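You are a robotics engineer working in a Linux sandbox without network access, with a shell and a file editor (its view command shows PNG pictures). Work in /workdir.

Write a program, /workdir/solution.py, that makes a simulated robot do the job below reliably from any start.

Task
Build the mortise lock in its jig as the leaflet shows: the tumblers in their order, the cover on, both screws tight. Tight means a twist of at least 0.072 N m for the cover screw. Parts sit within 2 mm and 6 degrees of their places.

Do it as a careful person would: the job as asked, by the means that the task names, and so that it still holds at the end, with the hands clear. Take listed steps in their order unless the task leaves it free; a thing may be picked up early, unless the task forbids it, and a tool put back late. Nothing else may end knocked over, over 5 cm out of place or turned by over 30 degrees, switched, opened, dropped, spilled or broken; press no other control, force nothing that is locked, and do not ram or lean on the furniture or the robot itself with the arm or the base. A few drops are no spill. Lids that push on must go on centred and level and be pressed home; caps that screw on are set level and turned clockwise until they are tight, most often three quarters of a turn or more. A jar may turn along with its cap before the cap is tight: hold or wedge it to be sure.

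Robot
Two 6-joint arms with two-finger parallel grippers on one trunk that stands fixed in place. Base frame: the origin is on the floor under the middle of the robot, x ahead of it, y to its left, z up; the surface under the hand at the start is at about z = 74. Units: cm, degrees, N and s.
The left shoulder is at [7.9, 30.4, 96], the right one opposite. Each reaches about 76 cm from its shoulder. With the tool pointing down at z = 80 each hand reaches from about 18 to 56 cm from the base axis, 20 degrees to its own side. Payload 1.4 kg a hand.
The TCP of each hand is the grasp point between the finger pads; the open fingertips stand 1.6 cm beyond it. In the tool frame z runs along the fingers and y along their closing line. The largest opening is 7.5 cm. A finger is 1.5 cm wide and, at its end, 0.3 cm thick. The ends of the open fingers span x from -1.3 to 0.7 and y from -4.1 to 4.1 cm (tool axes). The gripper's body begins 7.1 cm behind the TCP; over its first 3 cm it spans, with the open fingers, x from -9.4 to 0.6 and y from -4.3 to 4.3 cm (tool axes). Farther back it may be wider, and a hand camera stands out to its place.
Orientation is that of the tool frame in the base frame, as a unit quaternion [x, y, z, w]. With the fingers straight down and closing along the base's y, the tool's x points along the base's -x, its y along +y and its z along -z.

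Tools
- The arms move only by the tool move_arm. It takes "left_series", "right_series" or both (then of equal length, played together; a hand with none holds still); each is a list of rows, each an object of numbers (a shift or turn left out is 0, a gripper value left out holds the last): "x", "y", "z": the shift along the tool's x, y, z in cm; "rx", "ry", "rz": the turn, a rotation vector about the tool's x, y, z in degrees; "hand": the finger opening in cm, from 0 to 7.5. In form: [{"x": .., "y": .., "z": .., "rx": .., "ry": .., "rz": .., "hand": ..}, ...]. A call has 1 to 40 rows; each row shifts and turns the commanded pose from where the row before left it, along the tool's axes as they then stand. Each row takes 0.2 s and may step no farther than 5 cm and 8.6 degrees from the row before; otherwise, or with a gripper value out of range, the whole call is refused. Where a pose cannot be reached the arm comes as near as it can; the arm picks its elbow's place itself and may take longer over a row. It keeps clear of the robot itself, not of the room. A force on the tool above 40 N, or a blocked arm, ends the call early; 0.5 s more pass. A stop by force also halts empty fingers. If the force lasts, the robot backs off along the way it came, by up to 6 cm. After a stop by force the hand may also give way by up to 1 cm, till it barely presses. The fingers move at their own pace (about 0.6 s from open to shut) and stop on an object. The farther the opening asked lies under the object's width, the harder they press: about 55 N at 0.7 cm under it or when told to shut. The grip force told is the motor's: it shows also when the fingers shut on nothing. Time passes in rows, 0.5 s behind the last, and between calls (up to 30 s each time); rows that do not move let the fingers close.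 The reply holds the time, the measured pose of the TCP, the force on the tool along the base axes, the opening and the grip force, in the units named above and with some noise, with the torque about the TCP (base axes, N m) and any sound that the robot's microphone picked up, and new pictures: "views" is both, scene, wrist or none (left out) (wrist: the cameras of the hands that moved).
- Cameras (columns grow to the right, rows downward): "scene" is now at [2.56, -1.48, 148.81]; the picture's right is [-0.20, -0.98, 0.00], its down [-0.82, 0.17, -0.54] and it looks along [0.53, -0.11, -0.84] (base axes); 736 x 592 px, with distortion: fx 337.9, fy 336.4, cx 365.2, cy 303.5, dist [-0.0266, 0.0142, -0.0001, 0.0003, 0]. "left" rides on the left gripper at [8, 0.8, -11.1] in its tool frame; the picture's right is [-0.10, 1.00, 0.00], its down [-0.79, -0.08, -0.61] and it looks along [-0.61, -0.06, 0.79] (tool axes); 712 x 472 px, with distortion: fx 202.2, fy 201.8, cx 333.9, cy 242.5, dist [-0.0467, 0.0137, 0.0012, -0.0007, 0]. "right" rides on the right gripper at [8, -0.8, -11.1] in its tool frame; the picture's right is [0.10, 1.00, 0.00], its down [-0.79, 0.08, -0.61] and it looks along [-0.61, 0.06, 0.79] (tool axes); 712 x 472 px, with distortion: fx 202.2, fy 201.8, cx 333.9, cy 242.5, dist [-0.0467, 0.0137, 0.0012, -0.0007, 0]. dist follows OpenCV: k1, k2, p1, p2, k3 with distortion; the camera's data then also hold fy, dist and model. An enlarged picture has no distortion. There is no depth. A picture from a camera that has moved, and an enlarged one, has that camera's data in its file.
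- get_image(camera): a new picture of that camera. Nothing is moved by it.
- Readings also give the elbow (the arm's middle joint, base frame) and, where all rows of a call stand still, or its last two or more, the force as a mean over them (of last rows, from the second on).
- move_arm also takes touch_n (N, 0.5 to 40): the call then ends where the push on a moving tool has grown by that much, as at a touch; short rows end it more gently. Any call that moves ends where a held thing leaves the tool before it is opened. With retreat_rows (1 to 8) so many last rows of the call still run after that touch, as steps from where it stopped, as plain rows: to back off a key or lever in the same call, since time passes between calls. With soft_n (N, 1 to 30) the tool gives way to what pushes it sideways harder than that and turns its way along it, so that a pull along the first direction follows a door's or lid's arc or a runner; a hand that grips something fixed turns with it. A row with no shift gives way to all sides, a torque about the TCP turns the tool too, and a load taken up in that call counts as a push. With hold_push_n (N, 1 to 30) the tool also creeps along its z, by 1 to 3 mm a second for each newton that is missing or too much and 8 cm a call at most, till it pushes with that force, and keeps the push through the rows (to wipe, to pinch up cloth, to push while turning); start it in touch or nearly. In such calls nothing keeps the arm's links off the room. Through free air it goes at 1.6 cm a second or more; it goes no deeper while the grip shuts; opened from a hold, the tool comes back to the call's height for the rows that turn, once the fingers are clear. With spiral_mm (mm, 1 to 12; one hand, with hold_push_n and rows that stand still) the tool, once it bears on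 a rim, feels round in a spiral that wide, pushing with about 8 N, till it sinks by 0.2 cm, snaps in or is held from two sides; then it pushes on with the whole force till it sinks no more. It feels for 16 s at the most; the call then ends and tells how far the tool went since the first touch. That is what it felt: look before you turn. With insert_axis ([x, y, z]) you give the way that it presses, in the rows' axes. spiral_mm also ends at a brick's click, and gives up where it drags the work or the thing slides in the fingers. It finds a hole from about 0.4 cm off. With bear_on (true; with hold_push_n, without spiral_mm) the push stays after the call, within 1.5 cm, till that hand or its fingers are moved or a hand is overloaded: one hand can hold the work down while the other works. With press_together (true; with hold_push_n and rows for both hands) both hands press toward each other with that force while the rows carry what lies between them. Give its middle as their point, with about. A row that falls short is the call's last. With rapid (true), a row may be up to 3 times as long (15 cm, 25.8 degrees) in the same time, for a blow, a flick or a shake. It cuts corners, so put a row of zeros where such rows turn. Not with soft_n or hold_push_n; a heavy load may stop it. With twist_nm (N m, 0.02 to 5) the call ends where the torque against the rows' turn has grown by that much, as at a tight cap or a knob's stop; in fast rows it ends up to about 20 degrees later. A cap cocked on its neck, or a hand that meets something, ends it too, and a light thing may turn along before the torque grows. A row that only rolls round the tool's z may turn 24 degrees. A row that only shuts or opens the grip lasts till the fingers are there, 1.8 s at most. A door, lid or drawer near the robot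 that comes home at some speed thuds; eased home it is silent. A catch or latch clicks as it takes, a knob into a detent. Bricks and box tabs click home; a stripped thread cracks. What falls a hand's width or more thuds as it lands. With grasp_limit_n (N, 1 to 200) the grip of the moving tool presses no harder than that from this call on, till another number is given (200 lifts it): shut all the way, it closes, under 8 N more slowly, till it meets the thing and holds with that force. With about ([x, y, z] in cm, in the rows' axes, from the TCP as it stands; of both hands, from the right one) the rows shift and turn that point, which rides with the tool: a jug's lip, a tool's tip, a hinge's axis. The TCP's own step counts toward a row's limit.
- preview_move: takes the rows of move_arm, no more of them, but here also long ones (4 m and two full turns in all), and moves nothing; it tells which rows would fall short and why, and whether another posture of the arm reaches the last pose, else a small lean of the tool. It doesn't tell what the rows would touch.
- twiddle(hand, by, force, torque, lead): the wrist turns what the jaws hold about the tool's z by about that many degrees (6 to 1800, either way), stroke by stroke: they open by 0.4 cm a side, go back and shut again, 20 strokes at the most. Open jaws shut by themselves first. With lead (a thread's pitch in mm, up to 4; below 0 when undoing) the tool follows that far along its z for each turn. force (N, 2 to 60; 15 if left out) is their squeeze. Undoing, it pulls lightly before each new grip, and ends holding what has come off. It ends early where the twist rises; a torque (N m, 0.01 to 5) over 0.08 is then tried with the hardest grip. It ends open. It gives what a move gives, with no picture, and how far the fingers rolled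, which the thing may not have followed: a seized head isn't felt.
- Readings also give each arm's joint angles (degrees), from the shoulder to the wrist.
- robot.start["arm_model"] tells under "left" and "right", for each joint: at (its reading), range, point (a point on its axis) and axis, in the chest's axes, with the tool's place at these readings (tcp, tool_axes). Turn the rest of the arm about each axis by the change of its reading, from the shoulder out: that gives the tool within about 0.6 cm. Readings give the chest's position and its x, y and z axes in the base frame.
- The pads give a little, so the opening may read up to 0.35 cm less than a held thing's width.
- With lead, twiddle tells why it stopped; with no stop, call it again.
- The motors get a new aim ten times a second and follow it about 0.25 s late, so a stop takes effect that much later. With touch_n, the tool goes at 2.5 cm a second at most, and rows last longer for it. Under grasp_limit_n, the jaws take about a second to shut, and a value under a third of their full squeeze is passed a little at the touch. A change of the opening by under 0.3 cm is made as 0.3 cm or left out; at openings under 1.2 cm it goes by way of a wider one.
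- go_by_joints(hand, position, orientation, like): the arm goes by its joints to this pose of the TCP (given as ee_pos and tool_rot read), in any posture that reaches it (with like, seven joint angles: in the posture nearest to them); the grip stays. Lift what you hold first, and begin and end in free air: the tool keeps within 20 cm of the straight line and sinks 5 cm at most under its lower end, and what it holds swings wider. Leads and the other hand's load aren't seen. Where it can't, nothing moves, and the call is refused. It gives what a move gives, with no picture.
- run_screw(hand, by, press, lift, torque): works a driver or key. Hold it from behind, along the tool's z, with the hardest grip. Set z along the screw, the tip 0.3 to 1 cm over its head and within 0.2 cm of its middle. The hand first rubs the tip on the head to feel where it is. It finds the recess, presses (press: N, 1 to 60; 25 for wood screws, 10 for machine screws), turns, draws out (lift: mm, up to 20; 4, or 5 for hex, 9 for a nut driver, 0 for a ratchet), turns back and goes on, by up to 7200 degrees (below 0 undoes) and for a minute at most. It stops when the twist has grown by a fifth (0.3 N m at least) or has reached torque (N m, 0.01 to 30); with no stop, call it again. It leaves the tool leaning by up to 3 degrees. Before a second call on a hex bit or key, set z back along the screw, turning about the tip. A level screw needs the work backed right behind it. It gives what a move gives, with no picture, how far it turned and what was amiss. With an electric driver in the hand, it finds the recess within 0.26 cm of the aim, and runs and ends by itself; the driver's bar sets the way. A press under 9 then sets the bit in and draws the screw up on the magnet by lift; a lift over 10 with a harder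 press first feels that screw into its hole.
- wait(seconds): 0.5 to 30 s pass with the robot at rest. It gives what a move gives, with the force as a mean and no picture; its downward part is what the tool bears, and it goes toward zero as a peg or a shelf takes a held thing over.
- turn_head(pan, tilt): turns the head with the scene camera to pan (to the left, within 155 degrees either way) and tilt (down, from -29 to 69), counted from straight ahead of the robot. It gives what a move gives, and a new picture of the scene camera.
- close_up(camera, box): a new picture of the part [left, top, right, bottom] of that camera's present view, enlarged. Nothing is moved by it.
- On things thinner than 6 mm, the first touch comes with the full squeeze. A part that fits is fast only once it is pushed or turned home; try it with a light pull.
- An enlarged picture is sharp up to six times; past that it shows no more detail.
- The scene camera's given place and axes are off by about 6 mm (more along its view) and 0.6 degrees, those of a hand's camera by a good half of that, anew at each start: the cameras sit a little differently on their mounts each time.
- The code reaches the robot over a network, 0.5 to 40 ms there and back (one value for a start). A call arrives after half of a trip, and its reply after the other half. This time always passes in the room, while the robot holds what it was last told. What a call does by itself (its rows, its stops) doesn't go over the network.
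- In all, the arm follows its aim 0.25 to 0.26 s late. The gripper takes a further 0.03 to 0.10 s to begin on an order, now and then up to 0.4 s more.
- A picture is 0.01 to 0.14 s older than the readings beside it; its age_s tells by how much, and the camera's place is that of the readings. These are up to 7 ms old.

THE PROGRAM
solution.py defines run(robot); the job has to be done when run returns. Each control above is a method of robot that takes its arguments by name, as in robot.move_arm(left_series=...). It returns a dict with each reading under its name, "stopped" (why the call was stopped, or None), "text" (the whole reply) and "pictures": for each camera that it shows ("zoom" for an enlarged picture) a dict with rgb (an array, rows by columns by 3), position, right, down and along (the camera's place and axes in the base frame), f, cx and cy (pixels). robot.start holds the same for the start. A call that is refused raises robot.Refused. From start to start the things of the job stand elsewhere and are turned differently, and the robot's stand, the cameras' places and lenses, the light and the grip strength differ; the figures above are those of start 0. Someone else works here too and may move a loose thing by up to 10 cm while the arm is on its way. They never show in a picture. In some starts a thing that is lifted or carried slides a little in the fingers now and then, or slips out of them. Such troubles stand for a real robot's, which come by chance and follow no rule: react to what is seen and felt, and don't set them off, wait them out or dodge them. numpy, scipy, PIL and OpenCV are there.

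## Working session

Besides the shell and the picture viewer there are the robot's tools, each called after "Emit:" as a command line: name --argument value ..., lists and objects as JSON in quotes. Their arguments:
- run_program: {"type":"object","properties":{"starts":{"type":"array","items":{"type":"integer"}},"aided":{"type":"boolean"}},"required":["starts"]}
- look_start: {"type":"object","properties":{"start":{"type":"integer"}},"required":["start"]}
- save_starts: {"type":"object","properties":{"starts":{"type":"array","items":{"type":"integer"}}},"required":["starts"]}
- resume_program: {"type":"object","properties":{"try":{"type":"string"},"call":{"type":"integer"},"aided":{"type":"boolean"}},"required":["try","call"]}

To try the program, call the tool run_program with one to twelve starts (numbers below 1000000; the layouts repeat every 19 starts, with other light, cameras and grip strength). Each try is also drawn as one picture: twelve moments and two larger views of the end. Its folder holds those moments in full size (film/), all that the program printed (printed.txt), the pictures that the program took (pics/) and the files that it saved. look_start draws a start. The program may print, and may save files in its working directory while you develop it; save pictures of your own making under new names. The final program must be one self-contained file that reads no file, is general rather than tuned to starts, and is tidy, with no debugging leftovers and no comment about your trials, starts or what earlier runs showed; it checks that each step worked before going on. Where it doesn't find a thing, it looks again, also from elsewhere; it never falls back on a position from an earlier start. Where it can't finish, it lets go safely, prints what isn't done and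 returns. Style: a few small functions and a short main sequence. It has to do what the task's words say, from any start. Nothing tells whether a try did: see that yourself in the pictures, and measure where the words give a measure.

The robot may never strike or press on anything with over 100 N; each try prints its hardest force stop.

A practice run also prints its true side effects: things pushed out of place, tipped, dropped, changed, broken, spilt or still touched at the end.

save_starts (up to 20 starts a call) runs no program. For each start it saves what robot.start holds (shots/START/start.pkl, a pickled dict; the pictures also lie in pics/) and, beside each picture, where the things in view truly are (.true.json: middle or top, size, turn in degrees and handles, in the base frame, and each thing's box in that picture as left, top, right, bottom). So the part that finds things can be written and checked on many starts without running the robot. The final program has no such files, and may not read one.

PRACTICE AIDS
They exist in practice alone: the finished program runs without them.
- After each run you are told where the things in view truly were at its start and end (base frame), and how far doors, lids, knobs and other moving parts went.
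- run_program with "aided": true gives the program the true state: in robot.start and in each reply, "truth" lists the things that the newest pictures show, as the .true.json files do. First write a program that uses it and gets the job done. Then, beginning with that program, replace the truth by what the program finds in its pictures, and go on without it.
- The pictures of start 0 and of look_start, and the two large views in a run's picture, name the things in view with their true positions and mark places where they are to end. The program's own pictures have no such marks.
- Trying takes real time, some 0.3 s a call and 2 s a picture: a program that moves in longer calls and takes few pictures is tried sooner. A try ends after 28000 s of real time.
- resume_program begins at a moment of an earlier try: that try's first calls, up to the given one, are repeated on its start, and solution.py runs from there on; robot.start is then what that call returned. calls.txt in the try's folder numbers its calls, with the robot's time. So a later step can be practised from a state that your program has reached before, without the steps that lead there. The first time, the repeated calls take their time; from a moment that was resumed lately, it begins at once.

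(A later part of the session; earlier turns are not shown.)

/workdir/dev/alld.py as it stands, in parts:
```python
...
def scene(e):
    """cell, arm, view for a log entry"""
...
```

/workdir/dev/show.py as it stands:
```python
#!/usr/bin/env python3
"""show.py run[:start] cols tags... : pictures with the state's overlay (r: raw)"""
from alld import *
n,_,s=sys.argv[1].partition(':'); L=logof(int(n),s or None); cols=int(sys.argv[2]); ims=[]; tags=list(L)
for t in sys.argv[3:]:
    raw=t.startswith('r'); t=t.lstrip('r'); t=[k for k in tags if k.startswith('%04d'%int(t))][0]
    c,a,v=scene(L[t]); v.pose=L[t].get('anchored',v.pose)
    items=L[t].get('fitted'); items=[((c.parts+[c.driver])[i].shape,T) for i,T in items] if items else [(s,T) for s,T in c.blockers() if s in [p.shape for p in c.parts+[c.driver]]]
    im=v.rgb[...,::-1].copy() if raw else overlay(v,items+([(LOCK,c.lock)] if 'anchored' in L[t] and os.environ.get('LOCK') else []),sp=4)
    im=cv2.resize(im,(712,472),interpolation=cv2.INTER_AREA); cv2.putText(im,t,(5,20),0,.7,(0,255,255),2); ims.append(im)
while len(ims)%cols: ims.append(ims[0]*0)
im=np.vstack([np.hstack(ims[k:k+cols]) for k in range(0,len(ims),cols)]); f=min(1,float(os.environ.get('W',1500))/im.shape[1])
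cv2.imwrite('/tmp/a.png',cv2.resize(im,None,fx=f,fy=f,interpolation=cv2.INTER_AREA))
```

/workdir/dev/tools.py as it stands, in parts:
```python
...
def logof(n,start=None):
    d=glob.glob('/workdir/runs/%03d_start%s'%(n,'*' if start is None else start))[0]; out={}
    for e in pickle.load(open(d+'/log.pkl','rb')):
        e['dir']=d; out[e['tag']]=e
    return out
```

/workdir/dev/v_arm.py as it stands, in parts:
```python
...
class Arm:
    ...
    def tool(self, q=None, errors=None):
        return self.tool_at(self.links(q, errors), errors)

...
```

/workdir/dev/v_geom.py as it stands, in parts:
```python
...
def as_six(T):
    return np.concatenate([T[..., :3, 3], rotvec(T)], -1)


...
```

View /tmp/a.png

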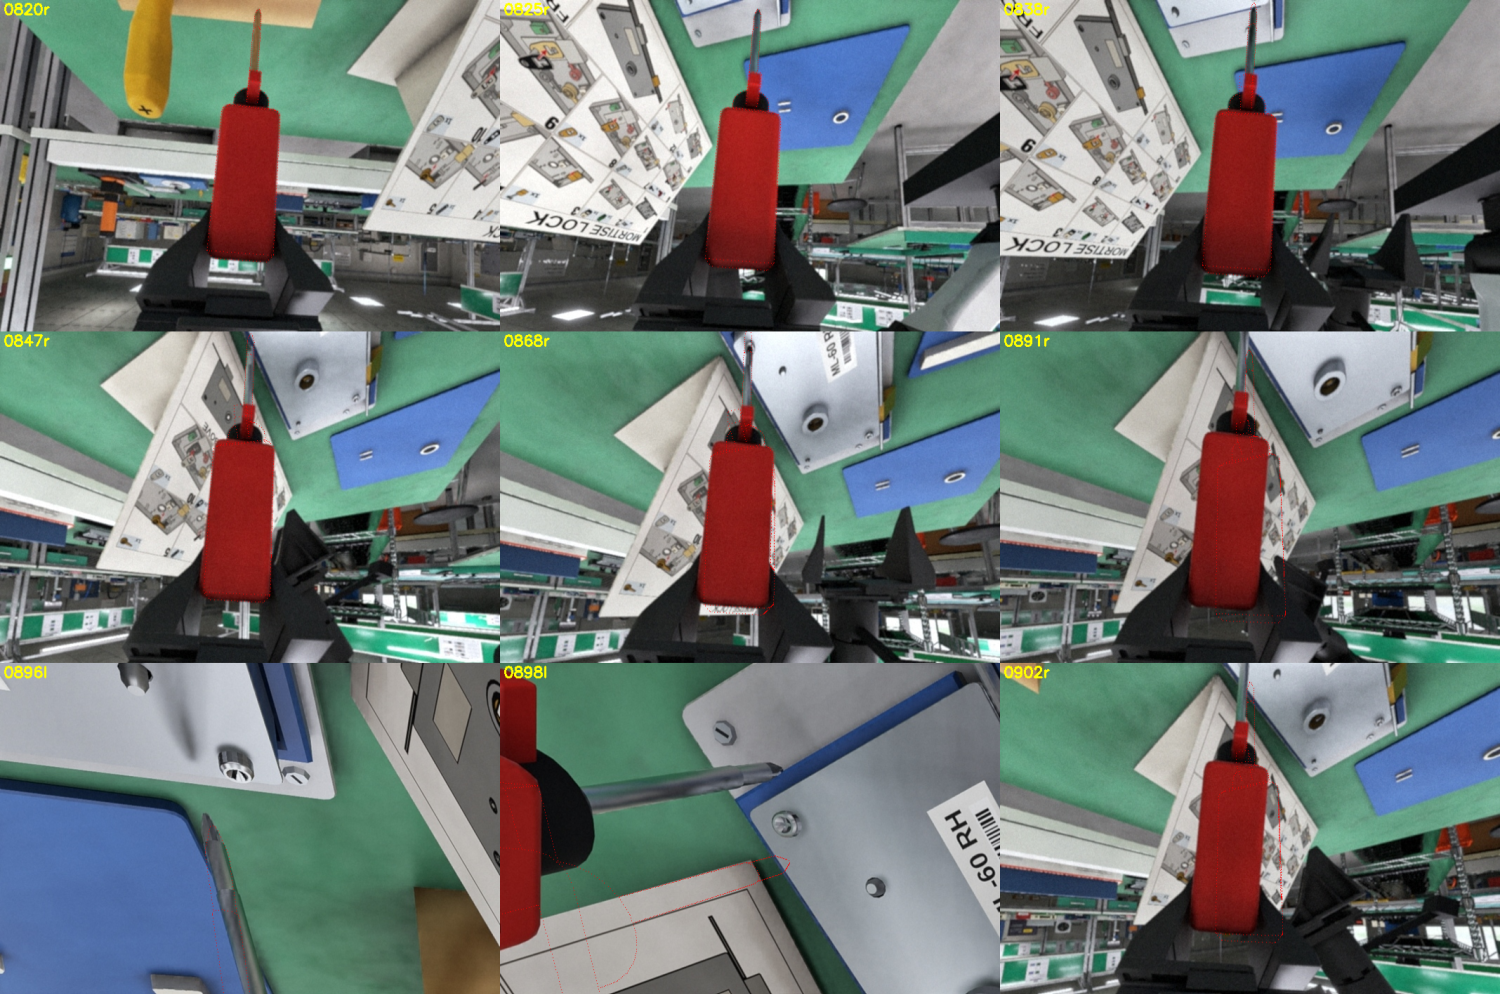

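```bash
cd /workdir/dev; ./lg 054_start85 "^left_\|^right_[gjt]\| lock 0\|noted\|guesses" | sed -n '/=== driver/,$p' | cut -c1-200 | head -70; ls ../runs/054_start85/p_0[67]* | xargs -n1 basename | tr '\n' ' ' | tail -c 700
```

```text
627 ===== driver
629 refine 0629r q .80 [-.22 -.35 -.02 -.03 -.02 -.23]
631 refine 0631r q .79 [-.09 .05 -.09 .01 .22 .43]
634 grip 0 4.17 56.9
638 STOPPED move_arm stopped in row 6 (right hand): the arm was blocked; the commanded pose is now the measured one
638 BLOCKED clock: 1200.9
right_ee_pos: [68.76, -28.78, 96.91]
right_ft_force: [.4, .1, -1.7]
right_ft_torque: [-.02, -.21, .01]
right_elbow: [25.59, -28.61, 115.61]
right joints allow a turn about the tool's z of: [110.0, -120.0]
chest position: [.01, .
638 follow:691 < glide:710 < move:720 < take_driver:1686 < drive_screws:1825 < persist:1836 Setback('the right arm was stopped: stopped in row 6 (right hand): the arm was blocked; the commanded pose i
639 grip 0 4.17 56.3
643 post_observer h-69 t60 [4. 28. 14.] own [-13. 2. 15.]
644 refine 0644r q .43 [.68 .28 -.21 3.1 -8.63 .07]
650 settle -329,60,169 -128,69,179 -15,38,162 -28,12,104 38,69,171 13,36,118
652 post_observer h-91 t45 [-18. 32. 14.] own [-13. 3. 18.]
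653 refine 0651l,0653l q .29 [-.27 .17 -.66 -.11 .71 -. ]
653 refine 0651l,0653l q .29 [-.44 -.06 -1.33 -.02 -.18 .01]
653 sight_bit:1703 < tighten:1722 < drive_screws:1828 < persist:1836 Setback('the bit is not to be seen')
654 grip 0 4.17 57.3
656 post_observer h-70 t59 [4. 28. 13.] own [-13. 2. 18.]
657 refine 0657r q .57 [ 1.58 -.79 -.31 -6.68 -12.65 2.5 ]
660 settle 58,49,232 48,49,171 15,39,125
662 post_observer h-10 t62 [-27. 22. 18.] own [-12. 3. 21.]
663 refine 0661l,0663l q .30 [-.45 .2 -.9 1.07 -1.03 -. ]
663 refine 0661l,0663l q .41 [1.53 .19 .41 .33 -1.81 .02]
663 sight_bit:1703 < tighten:1722 < drive_screws:1828 < persist:1836 Setback('the bit is not to be seen')
664 grip 0 4.17 56.9
666 post_observer h-69 t59 [4. 29. 13.] own [-12. -3. 21.]
667 refine 0667r q .84 [1.04 .17 -.15 1.26 -6.86 -.79]
668 settle 40,36,147
670 post_observer h69 t-15 [-19. 7. 34.] own [-12. -3. 23.]
671 refine 0669l,0671l q .82 [-.33 -. .35 -.35 .39 -.17]
671 refine 0669l,0671l q .82 [-.33 -. .35 -.35 .39 -.17]
671 refine 0669l,0671l q .65 [. . .16 -.31 -.22 .01]
671 refine 0669l,0671l q .83 [-.01 -. .25 -.06 .45 -.02]
671 refine 0669l,0671l q .84 [-.01 . .01 -.46 .27 -.06]
671 refine 0669l,0671l q .83 [-.01 .01 -.22 -1.06 .42 -.1 ]
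671 refine 0669l,0671l q .85 [-.03 -.03 -.24 -1.67 1.77 -.08]
671 screw [-3.85 7.85 .91 -1.68 1.77 -.08]
682 settle 4,-0,15 25,8,46 23,15,69 17,17,67 2,1,-7 20,8,49 10,12,14 31,18,69 -1,-2,43 2,18,37 5,12,39
683 drive True [-.31 . -1.1 ] [-.83 1.16 2.55] [-.9, -1.3, 11.4]
686 refine 0686r q .86 [.28 -.03 -.33 .12 .02 .58]
688 settle 5,20,145 11,19,147
690 post_observer h-69 t59 [4. 29. 14.] own [-12. -3. 23.]
691 refine 0689l,0691l q .80 [-.28 .05 .2 -.28 -.15 -.51]
691 refine 0689l,0691l q .80 [-.28 .05 .2 -.28 -.15 -.51]
691 refine 0689l,0691l q .83 [.01 .01 -.02 -.18 .64 .04]
691 refine 0689l,0691l q .77 [-.01 .01 -.23 -.92 .4 -.05]
691 refine 0689l,0691l q .54 [-. -.01 -.16 -.09 1.09 .01]
691 refine 0689l,0691l q .51 [-.17 .05 -.19 -2.09 -6.4 -.01]
691 refine 0689l,0691l q .57 [-.1 .02 -.45 -1.09 -2.21 -.02]
691 screw [-3.8 7.9 .38 -.18 .64 .04]
695 post_observer h-71 t61 [5. 28. 15.] own [-12. -3. 22.]
696 refine 0696r q .85 [.31 -.08 -.23 .22 -.08 .54]
701 settle 63,-156,151 72,-67,159 61,7,114 10,-15,128 50,7,155
704 post_observer h10 t30 [-27. 15. 24.] own [-12. -3. 23.]
705 refine 0703l,0705l q .83 [.02 .01 .31 . 1.09 -.02]
705 refine 0703l,0705l q .83 [.02 .01 .31 . 1.09 -.02]
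705 refine 0703l,0705l q .69 [.03 .04 .08 -1.78 1.27 .02]
705 refine 0703l,0705l q .83 [.04 .05 .17 -1.91 1.06 .01]
705 refine 0703l,0705l q .83 [.04 .06 -.07 -2.06 1. .01]
705 refine 0703l,0705l q .84 [.04 .06 -.31 -2.29 1.07 . ]
705 refine 0703l,0705l q .85 [.04 .06 -.32 -1.75 .58 .01]
705 screw [3.83 -7.87 .83 -1.75 .57 .01]
717 settle -12,26,6 12,32,37 12,27,23 37,29,91 11,26,33 -8,21,8 2,21,57 53,29,89 0,19,6 -36,7,9 -6,20,31 59,23,105
718 drive False [-.28 .6 -1.29] [1.46 1.32 .16] [-.6, .9, 9.4]
721 refine 0721r q .87 [-. -.07 -.38 -. -.54 -.61]
jpg p_0606r.jpg p_0607l.jpg p_0609r.jpg p_0610l.jpg p_0612r.jpg p_0613l.jpg p_0616r.jpg p_0617l.jpg p_0621r.jpg p_0622l.jpg p_0626r.jpg p_0627l.jpg p_0629r.jpg p_0631r.jpg p_0644r.jpg p_0651l.jpg p_0653l.jpg p_0657r.jpg p_0661l.jpg p_0663l.jpg p_0667r.jpg p_0669l.jpg p_0671l.jpg p_0686r.jpg p_0689l.jpg p_0691l.jpg p_0696r.jpg p_0702l.jpg p_0703l.jpg p_0705l.jpg p_0721r.jpg p_0725l.jpg p_0727l.jpg p_0728l.jpg p_0731r.jpg p_0734l.jpg p_0735l.jpg p_0737l.jpg p_0738l.jpg p_0743r.jpg p_0745l.jpg p_0746l.jpg p_0748l.jpg p_0749l.jpg p_0758r.jpg p_0762l.jpg p_0763l.jpg p_0765l.jpg p_0766l.jpg p_0770r.jpg p_0773l.jpg p_0774l.jpg p_0777r.jpg p_0781l.jpg p_0782l.jpg p_0785r.jpg p_0789l.jpg p_0790l.jpg 
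```

View /workdir/runs/054_start85/film.png

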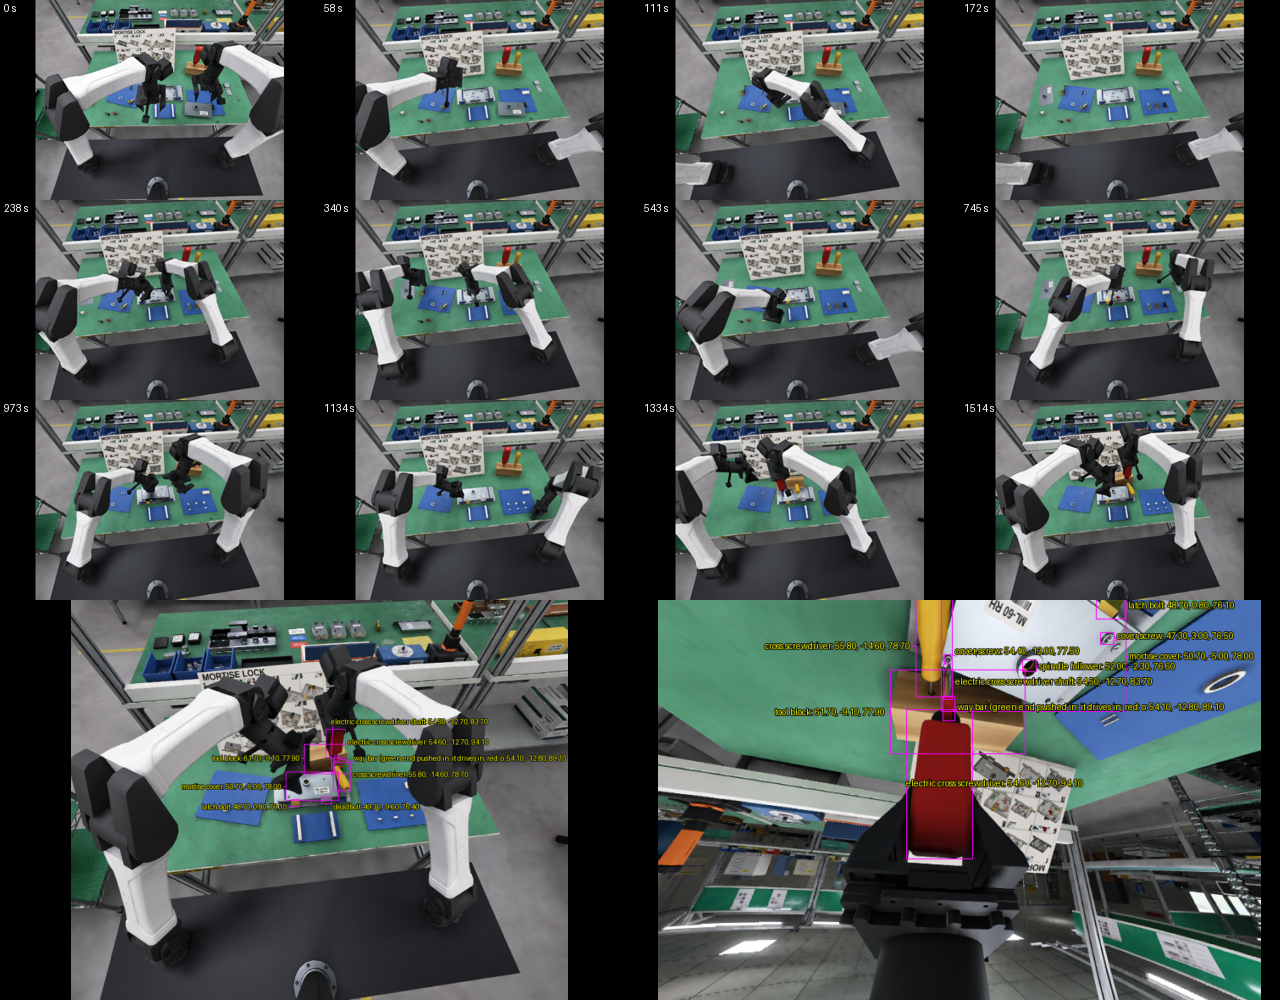

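```bash
cd /workdir/dev; sed -n 632,642p ../runs/054_start85/calls.txt | cut -c1-400; ./lg 054_start85 xxx | grep -A22 "638 BLOCKED" | cut -c1-200; python3 - <<'EOF'
from alld import *
L=logof(54,'85')
for t in '0631r','0644r':
    c,a,v=scene(L[t]); print(t,a.q,a.command,as_six(a.tool()),c.driver.pose if c.driver.pose is None else as_six(c.driver.pose))
EOF
```

```text
632 1191.8 s move_arm
633 1192.8 s move_arm
634 1194.4 s move_arm
635 1195.6 s move_arm
636 1196.9 s move_arm
637 1198.7 s move_arm
638 1200.9 s move_arm
639 1201.7 s move_arm
640 1210.1 s move_arm
641 1213.8 s move_arm
642 1215.0 s move_arm
638 BLOCKED clock: 1200.9
left_ee_pos: [42.91, .31, 94.19]
left_tool_rot: [.741, .547, -.327, .213]
left_ft_force: [-.3, .9, .4]
left_ft_torque: [-.02, .02, .02]
left_gripper_width: 7.5
left_gripper_force: .0
left_joint angles: [28.1, 41.2, .0, 61.8, 69.3, 44.6, -75.8]
left_elbow: [23.11, 20.91, 115.91]
right_ee_pos: [68.76, -28.78, 96.91]
right_tool_rot: [.073, .866, -.051, .493]
right_ft_force: [.4, .1, -1.7]
right_ft_torque: [-.02, -.21, .01]
right_gripper_width: 4.17
right_gripper_force: 56.3
right_joint angles: [4.0, 41.9, .0, 67.8, 11.7, 102.7, 6.6]
right_elbow: [25.59, -28.61, 115.61]
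right joints allow a turn about the tool's z of: [110.0, -120.0]
chest position: [.01, .
638 follow:691 < glide:710 < move:720 < take_driver:1686 < drive_screws:1825 < persist:1836 Setback('the right arm was stopped: stopped in row 6 (right hand): the arm was blocked; the commanded pose i
639 grip 0 4.17 56.3
643 post_observer h-69 t60 [4. 28. 14.] own [-13. 2. 15.]
644 refine 0644r q .43 [.68 .28 -.21 3.1 -8.63 .07]
0631r [  5.18   35.48   86.007  -4.196 104.968   7.826] [  4.969  36.328  85.826  -4.279 104.879   7.615] [ 66.567 -27.972  93.54   13.295 119.489  -7.222] [ 70.131 -28.525  96.581  -0.02   -0.036 -12.187]
0644r [ 54.098  29.849  77.888  35.121 138.713  44.052] [ 52.459  29.397  78.143  30.957 141.072  44.682] [ 44.624   4.074  97.849   7.608 123.391  -7.533] None
```

```bash
cd /workdir/dev; ./lg 054_start86 "^left_\|^right_[gjt]\| lock 0\|noted\|guesses\|post_obs" | sed -n '/=== left screw/,$p' | cut -c1-170 | head -150; python3 - <<'EOF'
from alld import *
L=logof(54,'86'); t=[k for k in L if k.endswith('top')]; print(t)
c,a,v=scene(L['end']); print(as_six(c.rack),as_six(c.lock),as_six(c.leaflet))
cv2.imwrite('/tmp/a.png',cv2.resize(cv2.imread(L[t[-1]]['dir']+'/p_%s.jpg'%t[-1]),None,fx=0.65,fy=0.65,interpolation=cv2.INTER_AREA))
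EOF
```

```text
622 ===== left screw
635 choose_move left screw right w 1.8 pick h-38 t24 place h150 t24 e48
637 refine 0637r q .61 [-.13 -.07 -. -.03 .01 -5.85]
637 spot left screw True [58.16 -38.59 74.5 ] yaw 61 down [.99 . -.16]
637 choose_move left screw right w 1.8 pick h-29 t24 place h150 t24 e48
639 ground 74.32520543226077 74.60470935035747
642 settle 7,0,7
643 at grasp [-.18 .15 .09]
644 grip 0 .29 31.6
645 grip 2.8 2.78 .1
646 grasp:1473 < shift_part:1801 < fit_part:1817 < persist:1836 Setback('the fingers did not close on the left screw')
646 choose_move left screw right w .92 pick h61 t35 place h40 t36 e101
648 refine 0648r q .63 [-.14 -.2 . -.03 -.02 3.25]
648 spot left screw True [58.25 -38.6 74.6 ] yaw -56 down [.99 -. -.16]
648 choose_move left screw right w .92 pick h-56 t35 place h40 t36 e101
650 refine 0650r q .61 [-.38 .1 . -.11 -.13 -.86]
650 spot left screw True [58.47 -38.28 74.59] yaw 144 down [.99 -. -.17]
650 choose_move left screw right w .92 pick h-36 t30 place h60 t30 e96
652 ground 74.40705215669723 74.70363807074081
654 settle 
655 at grasp [-.06 .17 .02]
656 grip 0 .27 31.2
657 grip 1.92 1.87 .0
658 grasp:1473 < shift_part:1801 < fit_part:1817 < persist:1836 Setback('the fingers did not close on the left screw')
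658 choose_move left screw right w .92 pick h-36 t30 place h40 t30 e89
660 refine 0660r q .62 [-.17 .15 -. .03 .04 2.21]
660 spot left screw True [58.76 -38.64 74.47] yaw 146 down [.98 . -.18]
660 choose_move left screw right w .92 pick h-34 t29 place h40 t30 e89
662 ground 74.4223101806744 74.59910791933454
666 settle 2,10,24 -2,3,-5
667 at grasp [-.01 -.08 .02]
668 grip 0 .27 31.2
669 grip 1.92 1.87 .1
670 grasp:1473 < shift_part:1801 < fit_part:1817 < persist:1836 Setback('the fingers did not close on the left screw')
670 choose_move left screw right w .92 pick h-34 t29 place h40 t30 e87
672 refine 0672r q .47 [.02 -.03 -. .02 .02 -.74]
672 spot left screw False
673 refine 0673r q .79 [-.04 -. -. .02 .02 4.61]
673 spot left screw True [59.04 -38.87 74.53] yaw 154 down [.98 . -.18]
673 choose_move left screw right w .92 pick h-25 t30 place h40 t30 e87
675 ground 74.44725875961021 74.64972860507554
680 settle 24,-5,49 18,-2,26 -4,0,2
681 at grasp [-.03 -.08 -.01]
682 grip 0 .27 31.5
683 grip 1.92 1.87 .1
684 grasp:1473 < shift_part:1801 < fit_part:1817 < persist:1836 Setback('the fingers did not close on the left screw')
684 choose_move left screw right w .92 pick h-25 t30 place h-40 t30 e133
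686 refine 0686r q .56 [-.23 .1 -. -.05 -.11 -.71]
686 spot left screw True [58.81 -39.13 74.42] yaw 157 down [.98 . -.21]
686 choose_move left screw right w .92 pick h-23 t28 place h-40 t30 e133
688 ground 74.50340618099615 74.56403230852384
696 settle -9,-7,20 -15,-3,-2 11,-1,14 -1,14,4 -11,-8,-3 -14,15,-24
697 at grasp [-.32 .01 -.08]
698 grip 0 .27 30.9
699 grip 1.92 1.87 .0
700 grasp:1473 < shift_part:1801 < fit_part:1817 < persist:1836 Setback('the fingers did not close on the left screw')
700 choose_move left screw right w .92 pick h-23 t46 place h40 t48 e109
702 refine 0702r q .55 [-.15 .17 -. .01 .01 7.64]
702 spot left screw True [59.55 -39.23 74.46] yaw 167 down [.99 .01 -.17]
702 choose_move left screw right w .92 pick h-12 t36 place h40 t36 e98
704 refine 0704r q .53 [-.07 -.02 -. .02 .2 -6.17]
704 spot left screw True [58.82 -39.39 74.52] yaw 163 down [.98 -. -.2 ]
706 ground 74.48975212441846 74.65511321793383
711 settle 17,-9,28 7,-7,-6 8,-5,2
712 at grasp [.03 -.03 -.05]
713 grip 0 .27 30.5
714 grip 1.92 1.87 .1
715 grasp:1473 < shift_part:1801 < fit_part:1817 < persist:1836 Setback('the fingers did not close on the left screw')
715 choose_move left screw right w .92 pick h-17 t47 place h40 t48 e112
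717 refine 0717r q .44 [-.04 -.12 -. .02 .04 -7.37]
717 spot left screw False
718 refine 0718r q .75 [-.09 .13 -. -. -. 1.07]
718 spot left screw True [59.21 -39.65 74.56] yaw 142 down [.99 -. -.17]
718 choose_move left screw right w 1.8 pick h52 t36 place h130 t36 e50
720 refine 0720r q .53 [.01 -.01 . -. .01 -.85]
720 spot left screw True [59.07 -39.7 74.7 ] yaw -127 down [.98 -. -.17]
720 choose_move left screw right w .92 pick h-127 t-30 place h-11 t50 e78
722 refine 0722r q .58 [-.01 .01 -. .03 .15 -.45]
722 spot left screw True [58.56 -39.39 74.51] yaw -10 down [.99 -. -.15]
722 choose_move left screw right w .92 pick h-10 t28 place h40 t30 e93
724 refine 0724r q .45 [.08 -.03 -. . .01 4.22]
724 spot left screw False
725 refine 0725r q .62 [-.06 -.16 -. -. -. -.88]
725 spot left screw True [59.06 -39.82 74.6 ] yaw 137 down [.98 . -.18]
725 choose_move left screw right w .92 pick h-43 t48 place h40 t48 e112
727 refine 0727r q .58 [. -. -. .05 .03 -.46]
727 spot left screw True [59.37 -39.37 74.52] yaw 144 down [.98 . -.21]
727 approach:1440 < shift_part:1798 < fit_part:1817 < persist:1836 Setback('the left screw cannot be made out')
739 choose_move left screw right w .92 pick h16 t12 place h40 t12 e53
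741 refine 0741r q .61 [.01 -.02 -. -.05 .14 -1.19]
741 spot left screw True [47.45 -45.16 74.41] yaw -159 down [.98 . -.21]
741 choose_move left screw right w .92 pick h22 t10 place h40 t12 e53
743 ground 74.4375012626205 74.5490366636105
748 settle -22,-5,9 -24,2,-21 8,-1,5
749 at grasp [-.04 -.08 -.03]
750 grip 0 .78 35.0
752 refine 0752r q .78 [-.09 -.04 .01 -.28 .1 2.23]
757 grip 1.79 1.78 .0
758 choose_move left screw left w .92 pick h-140 t-29 place h-35 t50 e107
762 refine 0762l q .67 [-.01 -.04 -. -.02 .01 3.94]
762 spot left screw True [39.16 8.25 74.17] yaw -133 down [.99 . -.14]
762 choose_move left screw left w .92 pick h-133 t-32 place h-35 t50 e107
764 ground 74.1731614164428 74.26814613558916
768 settle -9,-6,-16 0,-7,-8
769 at grasp [-.01 .04 .02]
770 grip 0 .79 29.6
772 refine 0772l q .77 [.02 .04 -.05 -4.22 2.87 1.55]
776 refine 0775l,0776r q .76 [-.01 .01 .02 2.38 1.69 -.16]
777 settle 17,-17,41
779 refine 0778l,0779r q .74 [.04 -.04 -.02 .45 .21 .03]
781 settle 9,-14,29 15,-5,31
784 refine 0783l,0784r q .78 [.01 -.01 -.02 3.31 3.2 -.29]
784 seated True [-.03 . .03 3.62 3.57 .03]
786 grip 1.39 1.39 .0
789 refine 0788l,0789r q .76 [-.04 .04 -.18 1.25 .06 -.25]
789 ===== right screw
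789 choose_move right screw right w .92 pick h-23 t30 place h-40 t30 e133
791 refine 0791r q .49 [-.01 . . . -. -1.06]
791 spot right screw False
792 refine 0792r q .80 [-.1 . -. -. -. -.56]
792 spot right screw True [59.12 -39.94 74.55] yaw 160 down [.99 . -.17]
792 choose_move right screw right w .92 pick h-20 t30 place h-40 t30 e133
794 ground 74.65286829832357 74.67015838640118
796 settle 
797 at grasp [-.22 .04 .04]
798 grip 0 .26 31.4
799 grip 1.92 1.96 .1
800 grasp:1473 < shift_part:1801 < fit_part:1817 < persist:1836 Setback('the fingers did not close on the right screw')
800 choose_move right screw right w .92 pick h-20 t30 place h80 t30 e132
802 refine 0802r q .58 [-.32 .09 . -.03 -.09 -2.37]
802 spot right screw True [59.08 -40.17 74.5 ] yaw 161 down [.98 . -.18]
802 choose_move right screw right w .92 pick h-18 t30 place h80 t30 e132
804 ground 74.70299570623038 74.62585317443192
806 settle 
807 at grasp [-.28 .06 -.02]
808 grip 0 .27 31.1
809 grip 1.92 1.87 .0
810 grasp:1473 < shift_part:1801 < fit_part:1817 < persist:1836 Setback('the fingers did not close on the right screw')
810 choose_move right screw right w .92 pick h-18 t30 place h-100 t30 e103
812 refine 0812r q .60 [-.44 .34 -. . .02 -10.34]
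812 spot right screw True [58.91 -40.08 74.57] yaw 150 down [.98 -. -.2 ]
812 choose_move right screw right w .92 pick h-30 t28 place h-100 t30 e103
814 ground 74.68321495279096 74.70290139887446
816 settle 
817 at grasp [-.2 -.02 -. ]
818 grip 0 .0 .1
819 grip 1.92 1.9 .1
820 grasp:1473 < shift_part:1801 < fit_part:1817 < persist:1836 Setback('the fingers did not close on the right screw')
820 choose_move right screw right w .92 pick h-30 t46 place h-40 t48 e138
822 refine 0822r q .55 [-.02 .02 . -.06 -.12 -1.83]
['0013top', '0635top', '0739top']
[ 77.461 -30.209  81.     -0.001  -0.018 -32.138] [55.14  -5.367 75.041  0.006  0.01   0.745] [66.774  1.738 73.954 -0.002  0.    -1.692]
```

View /tmp/a.png

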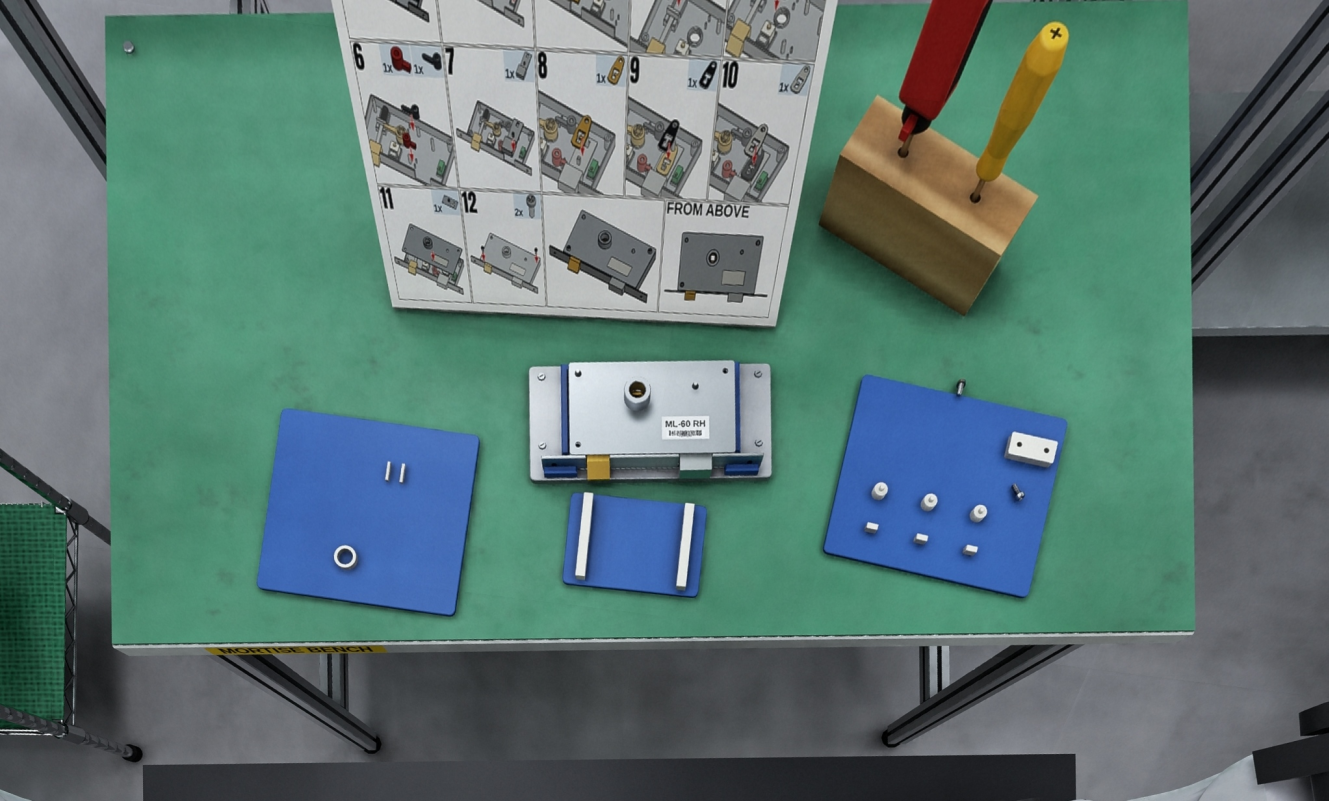

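```bash
cd /workdir/dev; ./show.py 54:86 3 637 648 650 660 686 720 722 812 822;  ./lg 054_start86 "^left_\|^right_[gjt]\| lock 0\|noted\|guesses\|post_obs" | sed -n '/^822/,$p' | cut -c1-170 | head -20
```

```text
822 refine 0822r q .55 [-.02 .02 . -.06 -.12 -1.83]
822 spot right screw True [60.49 -41.37 74.28] yaw 148 down [.98 .01 -.19]
822 choose_move right screw right w .92 pick h-31 t35 place h-40 t36 e135
824 refine 0824r q .66 [. .05 . -.11 -.21 -2.64]
824 spot right screw True [59.27 -40.75 74.29] yaw -32 down [.99 -. -.14]
824 choose_move right screw right w .92 pick h-32 t34 place h60 t36 e141
826 ground 74.23160660131671 74.38342623801199
829 settle -8,4,7
830 at grasp [.14 -.07 -.03]
831 grip 0 .79 27.9
833 refine 0833r q .72 [-.19 .08 .05 4.3 7.36 .89]
838 grip 1.79 1.79 .2
839 choose_move right screw right w .92 pick h60 t-28 place h13 t52 e103
841 refine 0841r q .63 [.05 -.01 -. -.09 .04 -6.44]
841 spot right screw True [35.75 -27.07 74.23] yaw 59 down [.99 . -.15]
841 choose_move right screw right w .92 pick h59 t-30 place h13 t52 e103
843 ground 74.21586757185636 74.33085294543031
848 settle -17,-7,4 -4,12,2 1,-2,10
849 at grasp [-.09 -.01 .11]
850 grip 0 .78 38.5
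```

View /tmp/a.png

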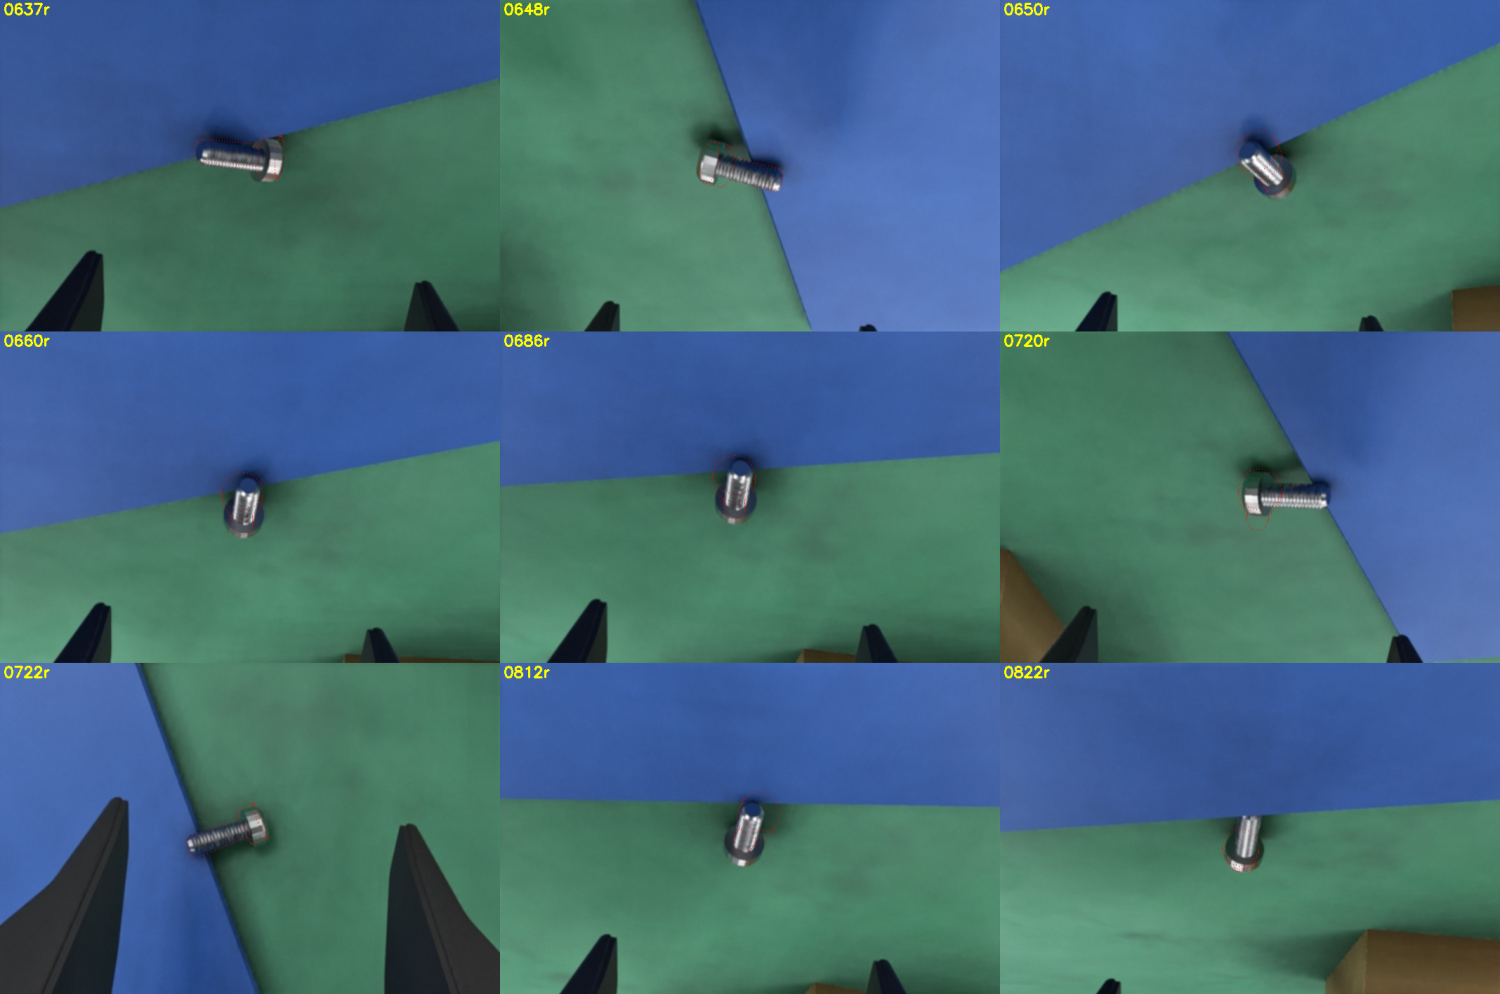

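```bash
cd /workdir/dev; ./lg 054_start87 "^left_\|^right_[gjt]\| lock 0\|noted\|post_obs" | sed -n '/=== right screw/,$p' | cut -c1-170 | head -60; python3 - <<'EOF'
from alld import *
L=logof(54,'87'); t=[k for k in L if k.endswith('top')]; print(t)
c,a,v=scene(L['end']); print(as_six(c.rack),as_six(c.lock),as_six(c.leaflet))
A=cv2.resize(cv2.imread(L[t[1]]['dir']+'/p_%s.jpg'%t[1]),None,fx=0.6,fy=0.6,interpolation=cv2.INTER_AREA)[100:640]
L=logof(54,'96'); t=[k for k in L if k.endswith('top')]; print(t)
B=cv2.resize(cv2.imread(L[t[1]]['dir']+'/p_%s.jpg'%t[1]),None,fx=0.6,fy=0.6,interpolation=cv2.INTER_AREA)[300:]
cv2.imwrite('/tmp/a.png',np.vstack([A,B]))
EOF
./lg 054_start96 "^left_\|^right_[gjt]\| lock 0\|noted\|post_obs" | sed -n '/=== switch/,$p' | cut -c1-170 | head -30
```

```text
589 ===== right screw
589 choose_move right screw None
592 guesses ['1.23', '1.20', '0.81', '0.79', '0.70']
592 refine 0592l q .46 [-.04 -.2 -. .03 -.01 .79]
592 spot right screw False
593 guesses ['1.39', '1.36', '1.14', '1.01', '0.99']
593 refine 0593l q .46 [-.7 .19 -. -.01 -.03 -.12]
593 spot right screw False
593 approach:1440 < shift_part:1798 < fit_part:1817 < persist:1836 Setback('the right screw is not where it was')
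605 stock right screw 1.14
605 choose_move right screw None
607 guesses ['0.67', '0.66', '0.52', '0.51', '0.47']
607 spot right screw False
608 guesses ['1.00', '0.92', '0.88', '0.84', '0.83']
608 refine 0608l q .28 [.6 -.19 . . -. -2.64]
608 spot right screw False
608 approach:1440 < shift_part:1798 < fit_part:1817 < persist:1836 Setback('the right screw is not where it was')
625 refine 0624l,0625r q .66 [-1.72 -3.65 3.73 7.24 -6.7 7.72]
625 guesses ['1.59', '1.50', '1.47', '1.22', '1.15']
625 refine 0624l,0625r q .61 [-.36 -.52 -.78 -8.88 2.12 -.7 ]
625 refine 0624l,0625r q .72 [.04 .1 .3 .4 1.02 -2.43]
625 refine 0624l,0625r q .53 [-.72 .17 .03 -.78 4.21 -12.55]
625 refine 0624l,0625r q .51 [-.52 .54 .16 -5.71 -8.38 -6.65]
625 refine 0624l,0625r q .46 [-.62 -.01 -.53 1.08 -.75 7.15]
625 spot right screw True [49.09 1.63 81.25] yaw 11 down [.95 -.13 -.28]
625 choose_move right screw right w .92 pick h6 t30 place h-100 t24 e119
631 refine 0630r,0631l q .75 [-1.28 -1.38 -.81 -4.23 1.02 -.16]
631 guesses []
631 refine 0630r,0631l q .39 [.03 -.1 -.51 -7.22 -2.43 -2.56]
631 refine 0630r,0631l q .69 [.04 .3 -.09 .06 -4.82 -1.22]
631 refine 0630r,0631l q .16 [-.33 -.07 .28 .37 .1 2.72]
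631 spot right screw True [47.86 .54 76.32] yaw -5 down [.97 .07 -.24]
631 choose_move right screw None
631 approach:1440 < shift_part:1798 < fit_part:1817 < persist:1836 Setback('the right screw cannot be reached')
644 stock right screw 1.10
644 choose_move right screw None
647 guesses ['1.14', '1.12', '0.77', '0.71', '0.68']
647 refine 0647l q .47 [-.05 -.21 -. .02 -. .69]
647 spot right screw False
648 guesses ['1.17', '1.10', '1.08', '1.07', '1.03']
648 refine 0648l q .38 [-.52 .22 -. .02 .03 3.79]
648 spot right screw False
648 approach:1440 < shift_part:1798 < fit_part:1817 < persist:1836 Setback('the right screw is not where it was')
660 stock right screw 1.08
660 choose_move right screw None
663 guesses ['1.15', '1.14', '0.83', '0.73', '0.63']
663 refine 0663l q .46 [-.03 -.15 -. -.04 .01 .48]
663 spot right screw False
664 guesses ['1.31', '1.28', '1.26', '1.05', '1.01']
664 refine 0664l q .41 [-.04 .37 -. .01 .01 -2.03]
664 spot right screw False
664 approach:1440 < shift_part:1798 < fit_part:1817 < persist:1836 Setback('the right screw is not where it was')
681 refine 0680l,0681r q .56 [.43 .38 -.48 -.83 2.32 .28]
681 guesses ['1.52', '1.51', '1.47', '1.44', '1.19']
681 refine 0680l,0681r q .57 [.13 -.58 -1.02 .01 .4 .94]
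681 refine 0680l,0681r q .61 [-.01 .07 -.14 .16 3.71 -2.57]
681 refine 0680l,0681r q .49 [-.51 .2 -.47 4.92 -5.01 5.53]
681 refine 0680l,0681r q .51 [-1.09 .45 .03 1.07 2.62 1.61]
681 refine 0680l,0681r q .53 [-.22 .2 -.81 2.28 -1.35 -3.22]
681 refine 0680l,0681r q .46 [-.41 .5 .04 -4.1 -4.15 6.38]
['0013top', '0536top', '0605top', '0620top', '0644top', '0660top', '0676top', '0697top', '0712top', '0727top']
[ 62.67  -22.09   81.002  -0.004  -0.006  15.95 ] [50.773  5.171 75.054  0.023 -0.044 -0.036] [ 66.162  25.462  73.956   0.024  -0.004 -12.902]
['0013top', '0076top', '0091top', '0106top', '0121top', '0136top', '0151top', '0166top', '0181top', '0196top']
76 ===== switch
76 choose_move switch right w 1.0 pick h-30 t-6 place h0 t-6 e36
78 guesses []
78 spot switch False
79 guesses []
79 spot switch False
79 approach:1440 < shift_part:1798 < fit_part:1817 < persist:1836 Setback('the switch is not where it was')
91 stock spring 1.01
91 stock switch 1.32
91 choose_move switch right w 1.0 pick h-30 t-6 place h-40 t-6 e51
93 guesses []
93 spot switch False
94 guesses []
94 spot switch False
94 approach:1440 < shift_part:1798 < fit_part:1817 < persist:1836 Setback('the switch is not where it was')
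106 stock spring 1.01
106 stock switch 1.33
106 choose_move switch right w 1.0 pick h-30 t-6 place h-40 t-6 e51
108 guesses []
108 spot switch False
109 guesses []
109 spot switch False
109 approach:1440 < shift_part:1798 < fit_part:1817 < persist:1836 Setback('the switch is not where it was')
121 stock spring 1.01
121 stock switch 1.34
121 choose_move switch right w 1.0 pick h-30 t-6 place h-40 t-6 e51
123 guesses []
123 spot switch False
124 guesses []
124 spot switch False
```

View /tmp/a.png

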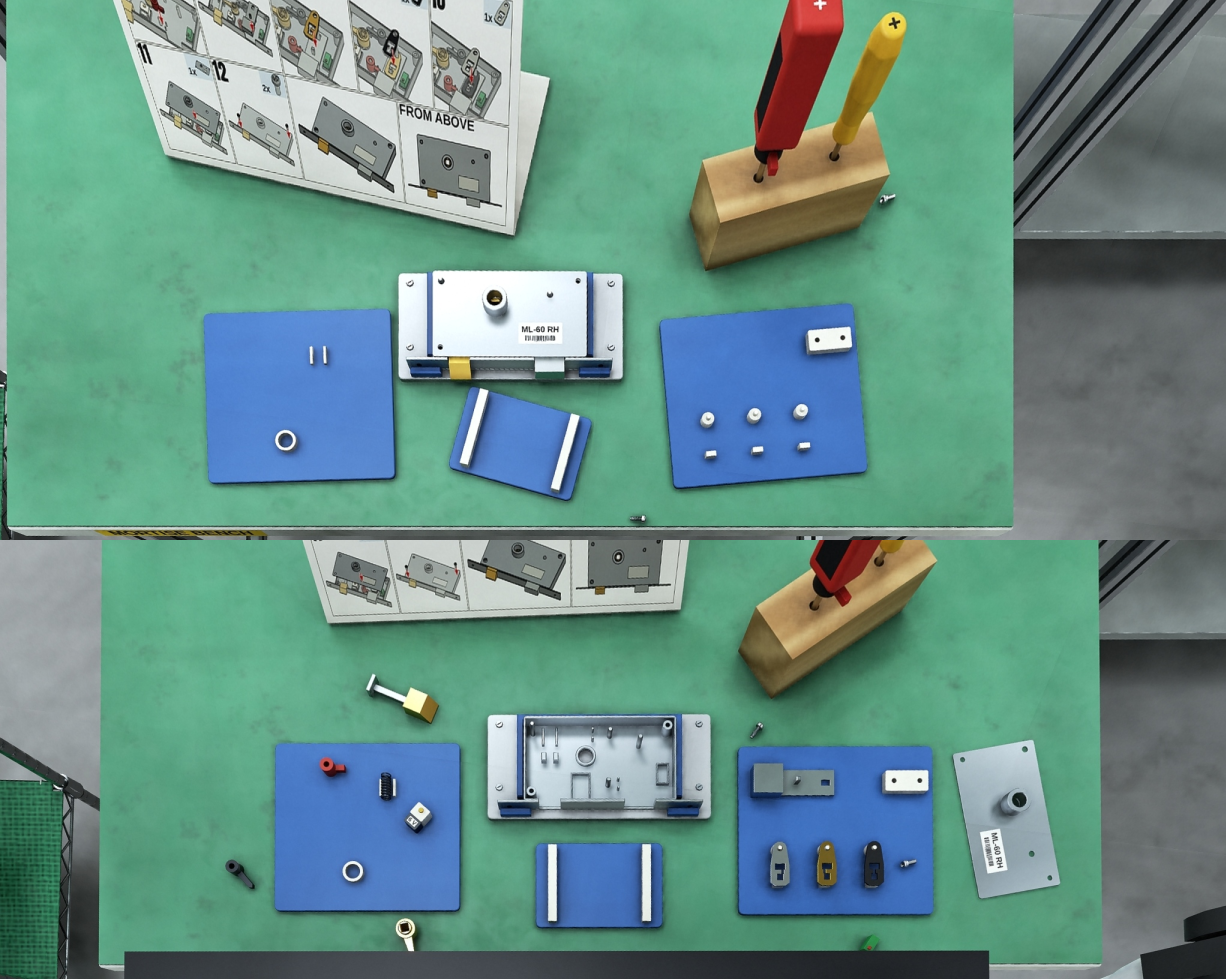

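```bash
cd /workdir/dev; ./show.py 54:96 3 r78 r79 r93; cp /tmp/a.png /tmp/b.png; ./show.py 54:87 3 592 593 608; python3 - <<'EOF'
import cv2,numpy as np
cv2.imwrite('/tmp/a.png',np.vstack([cv2.imread('/tmp/b.png'),cv2.imread('/tmp/a.png')]))
EOF
```

```text
(no output)
```

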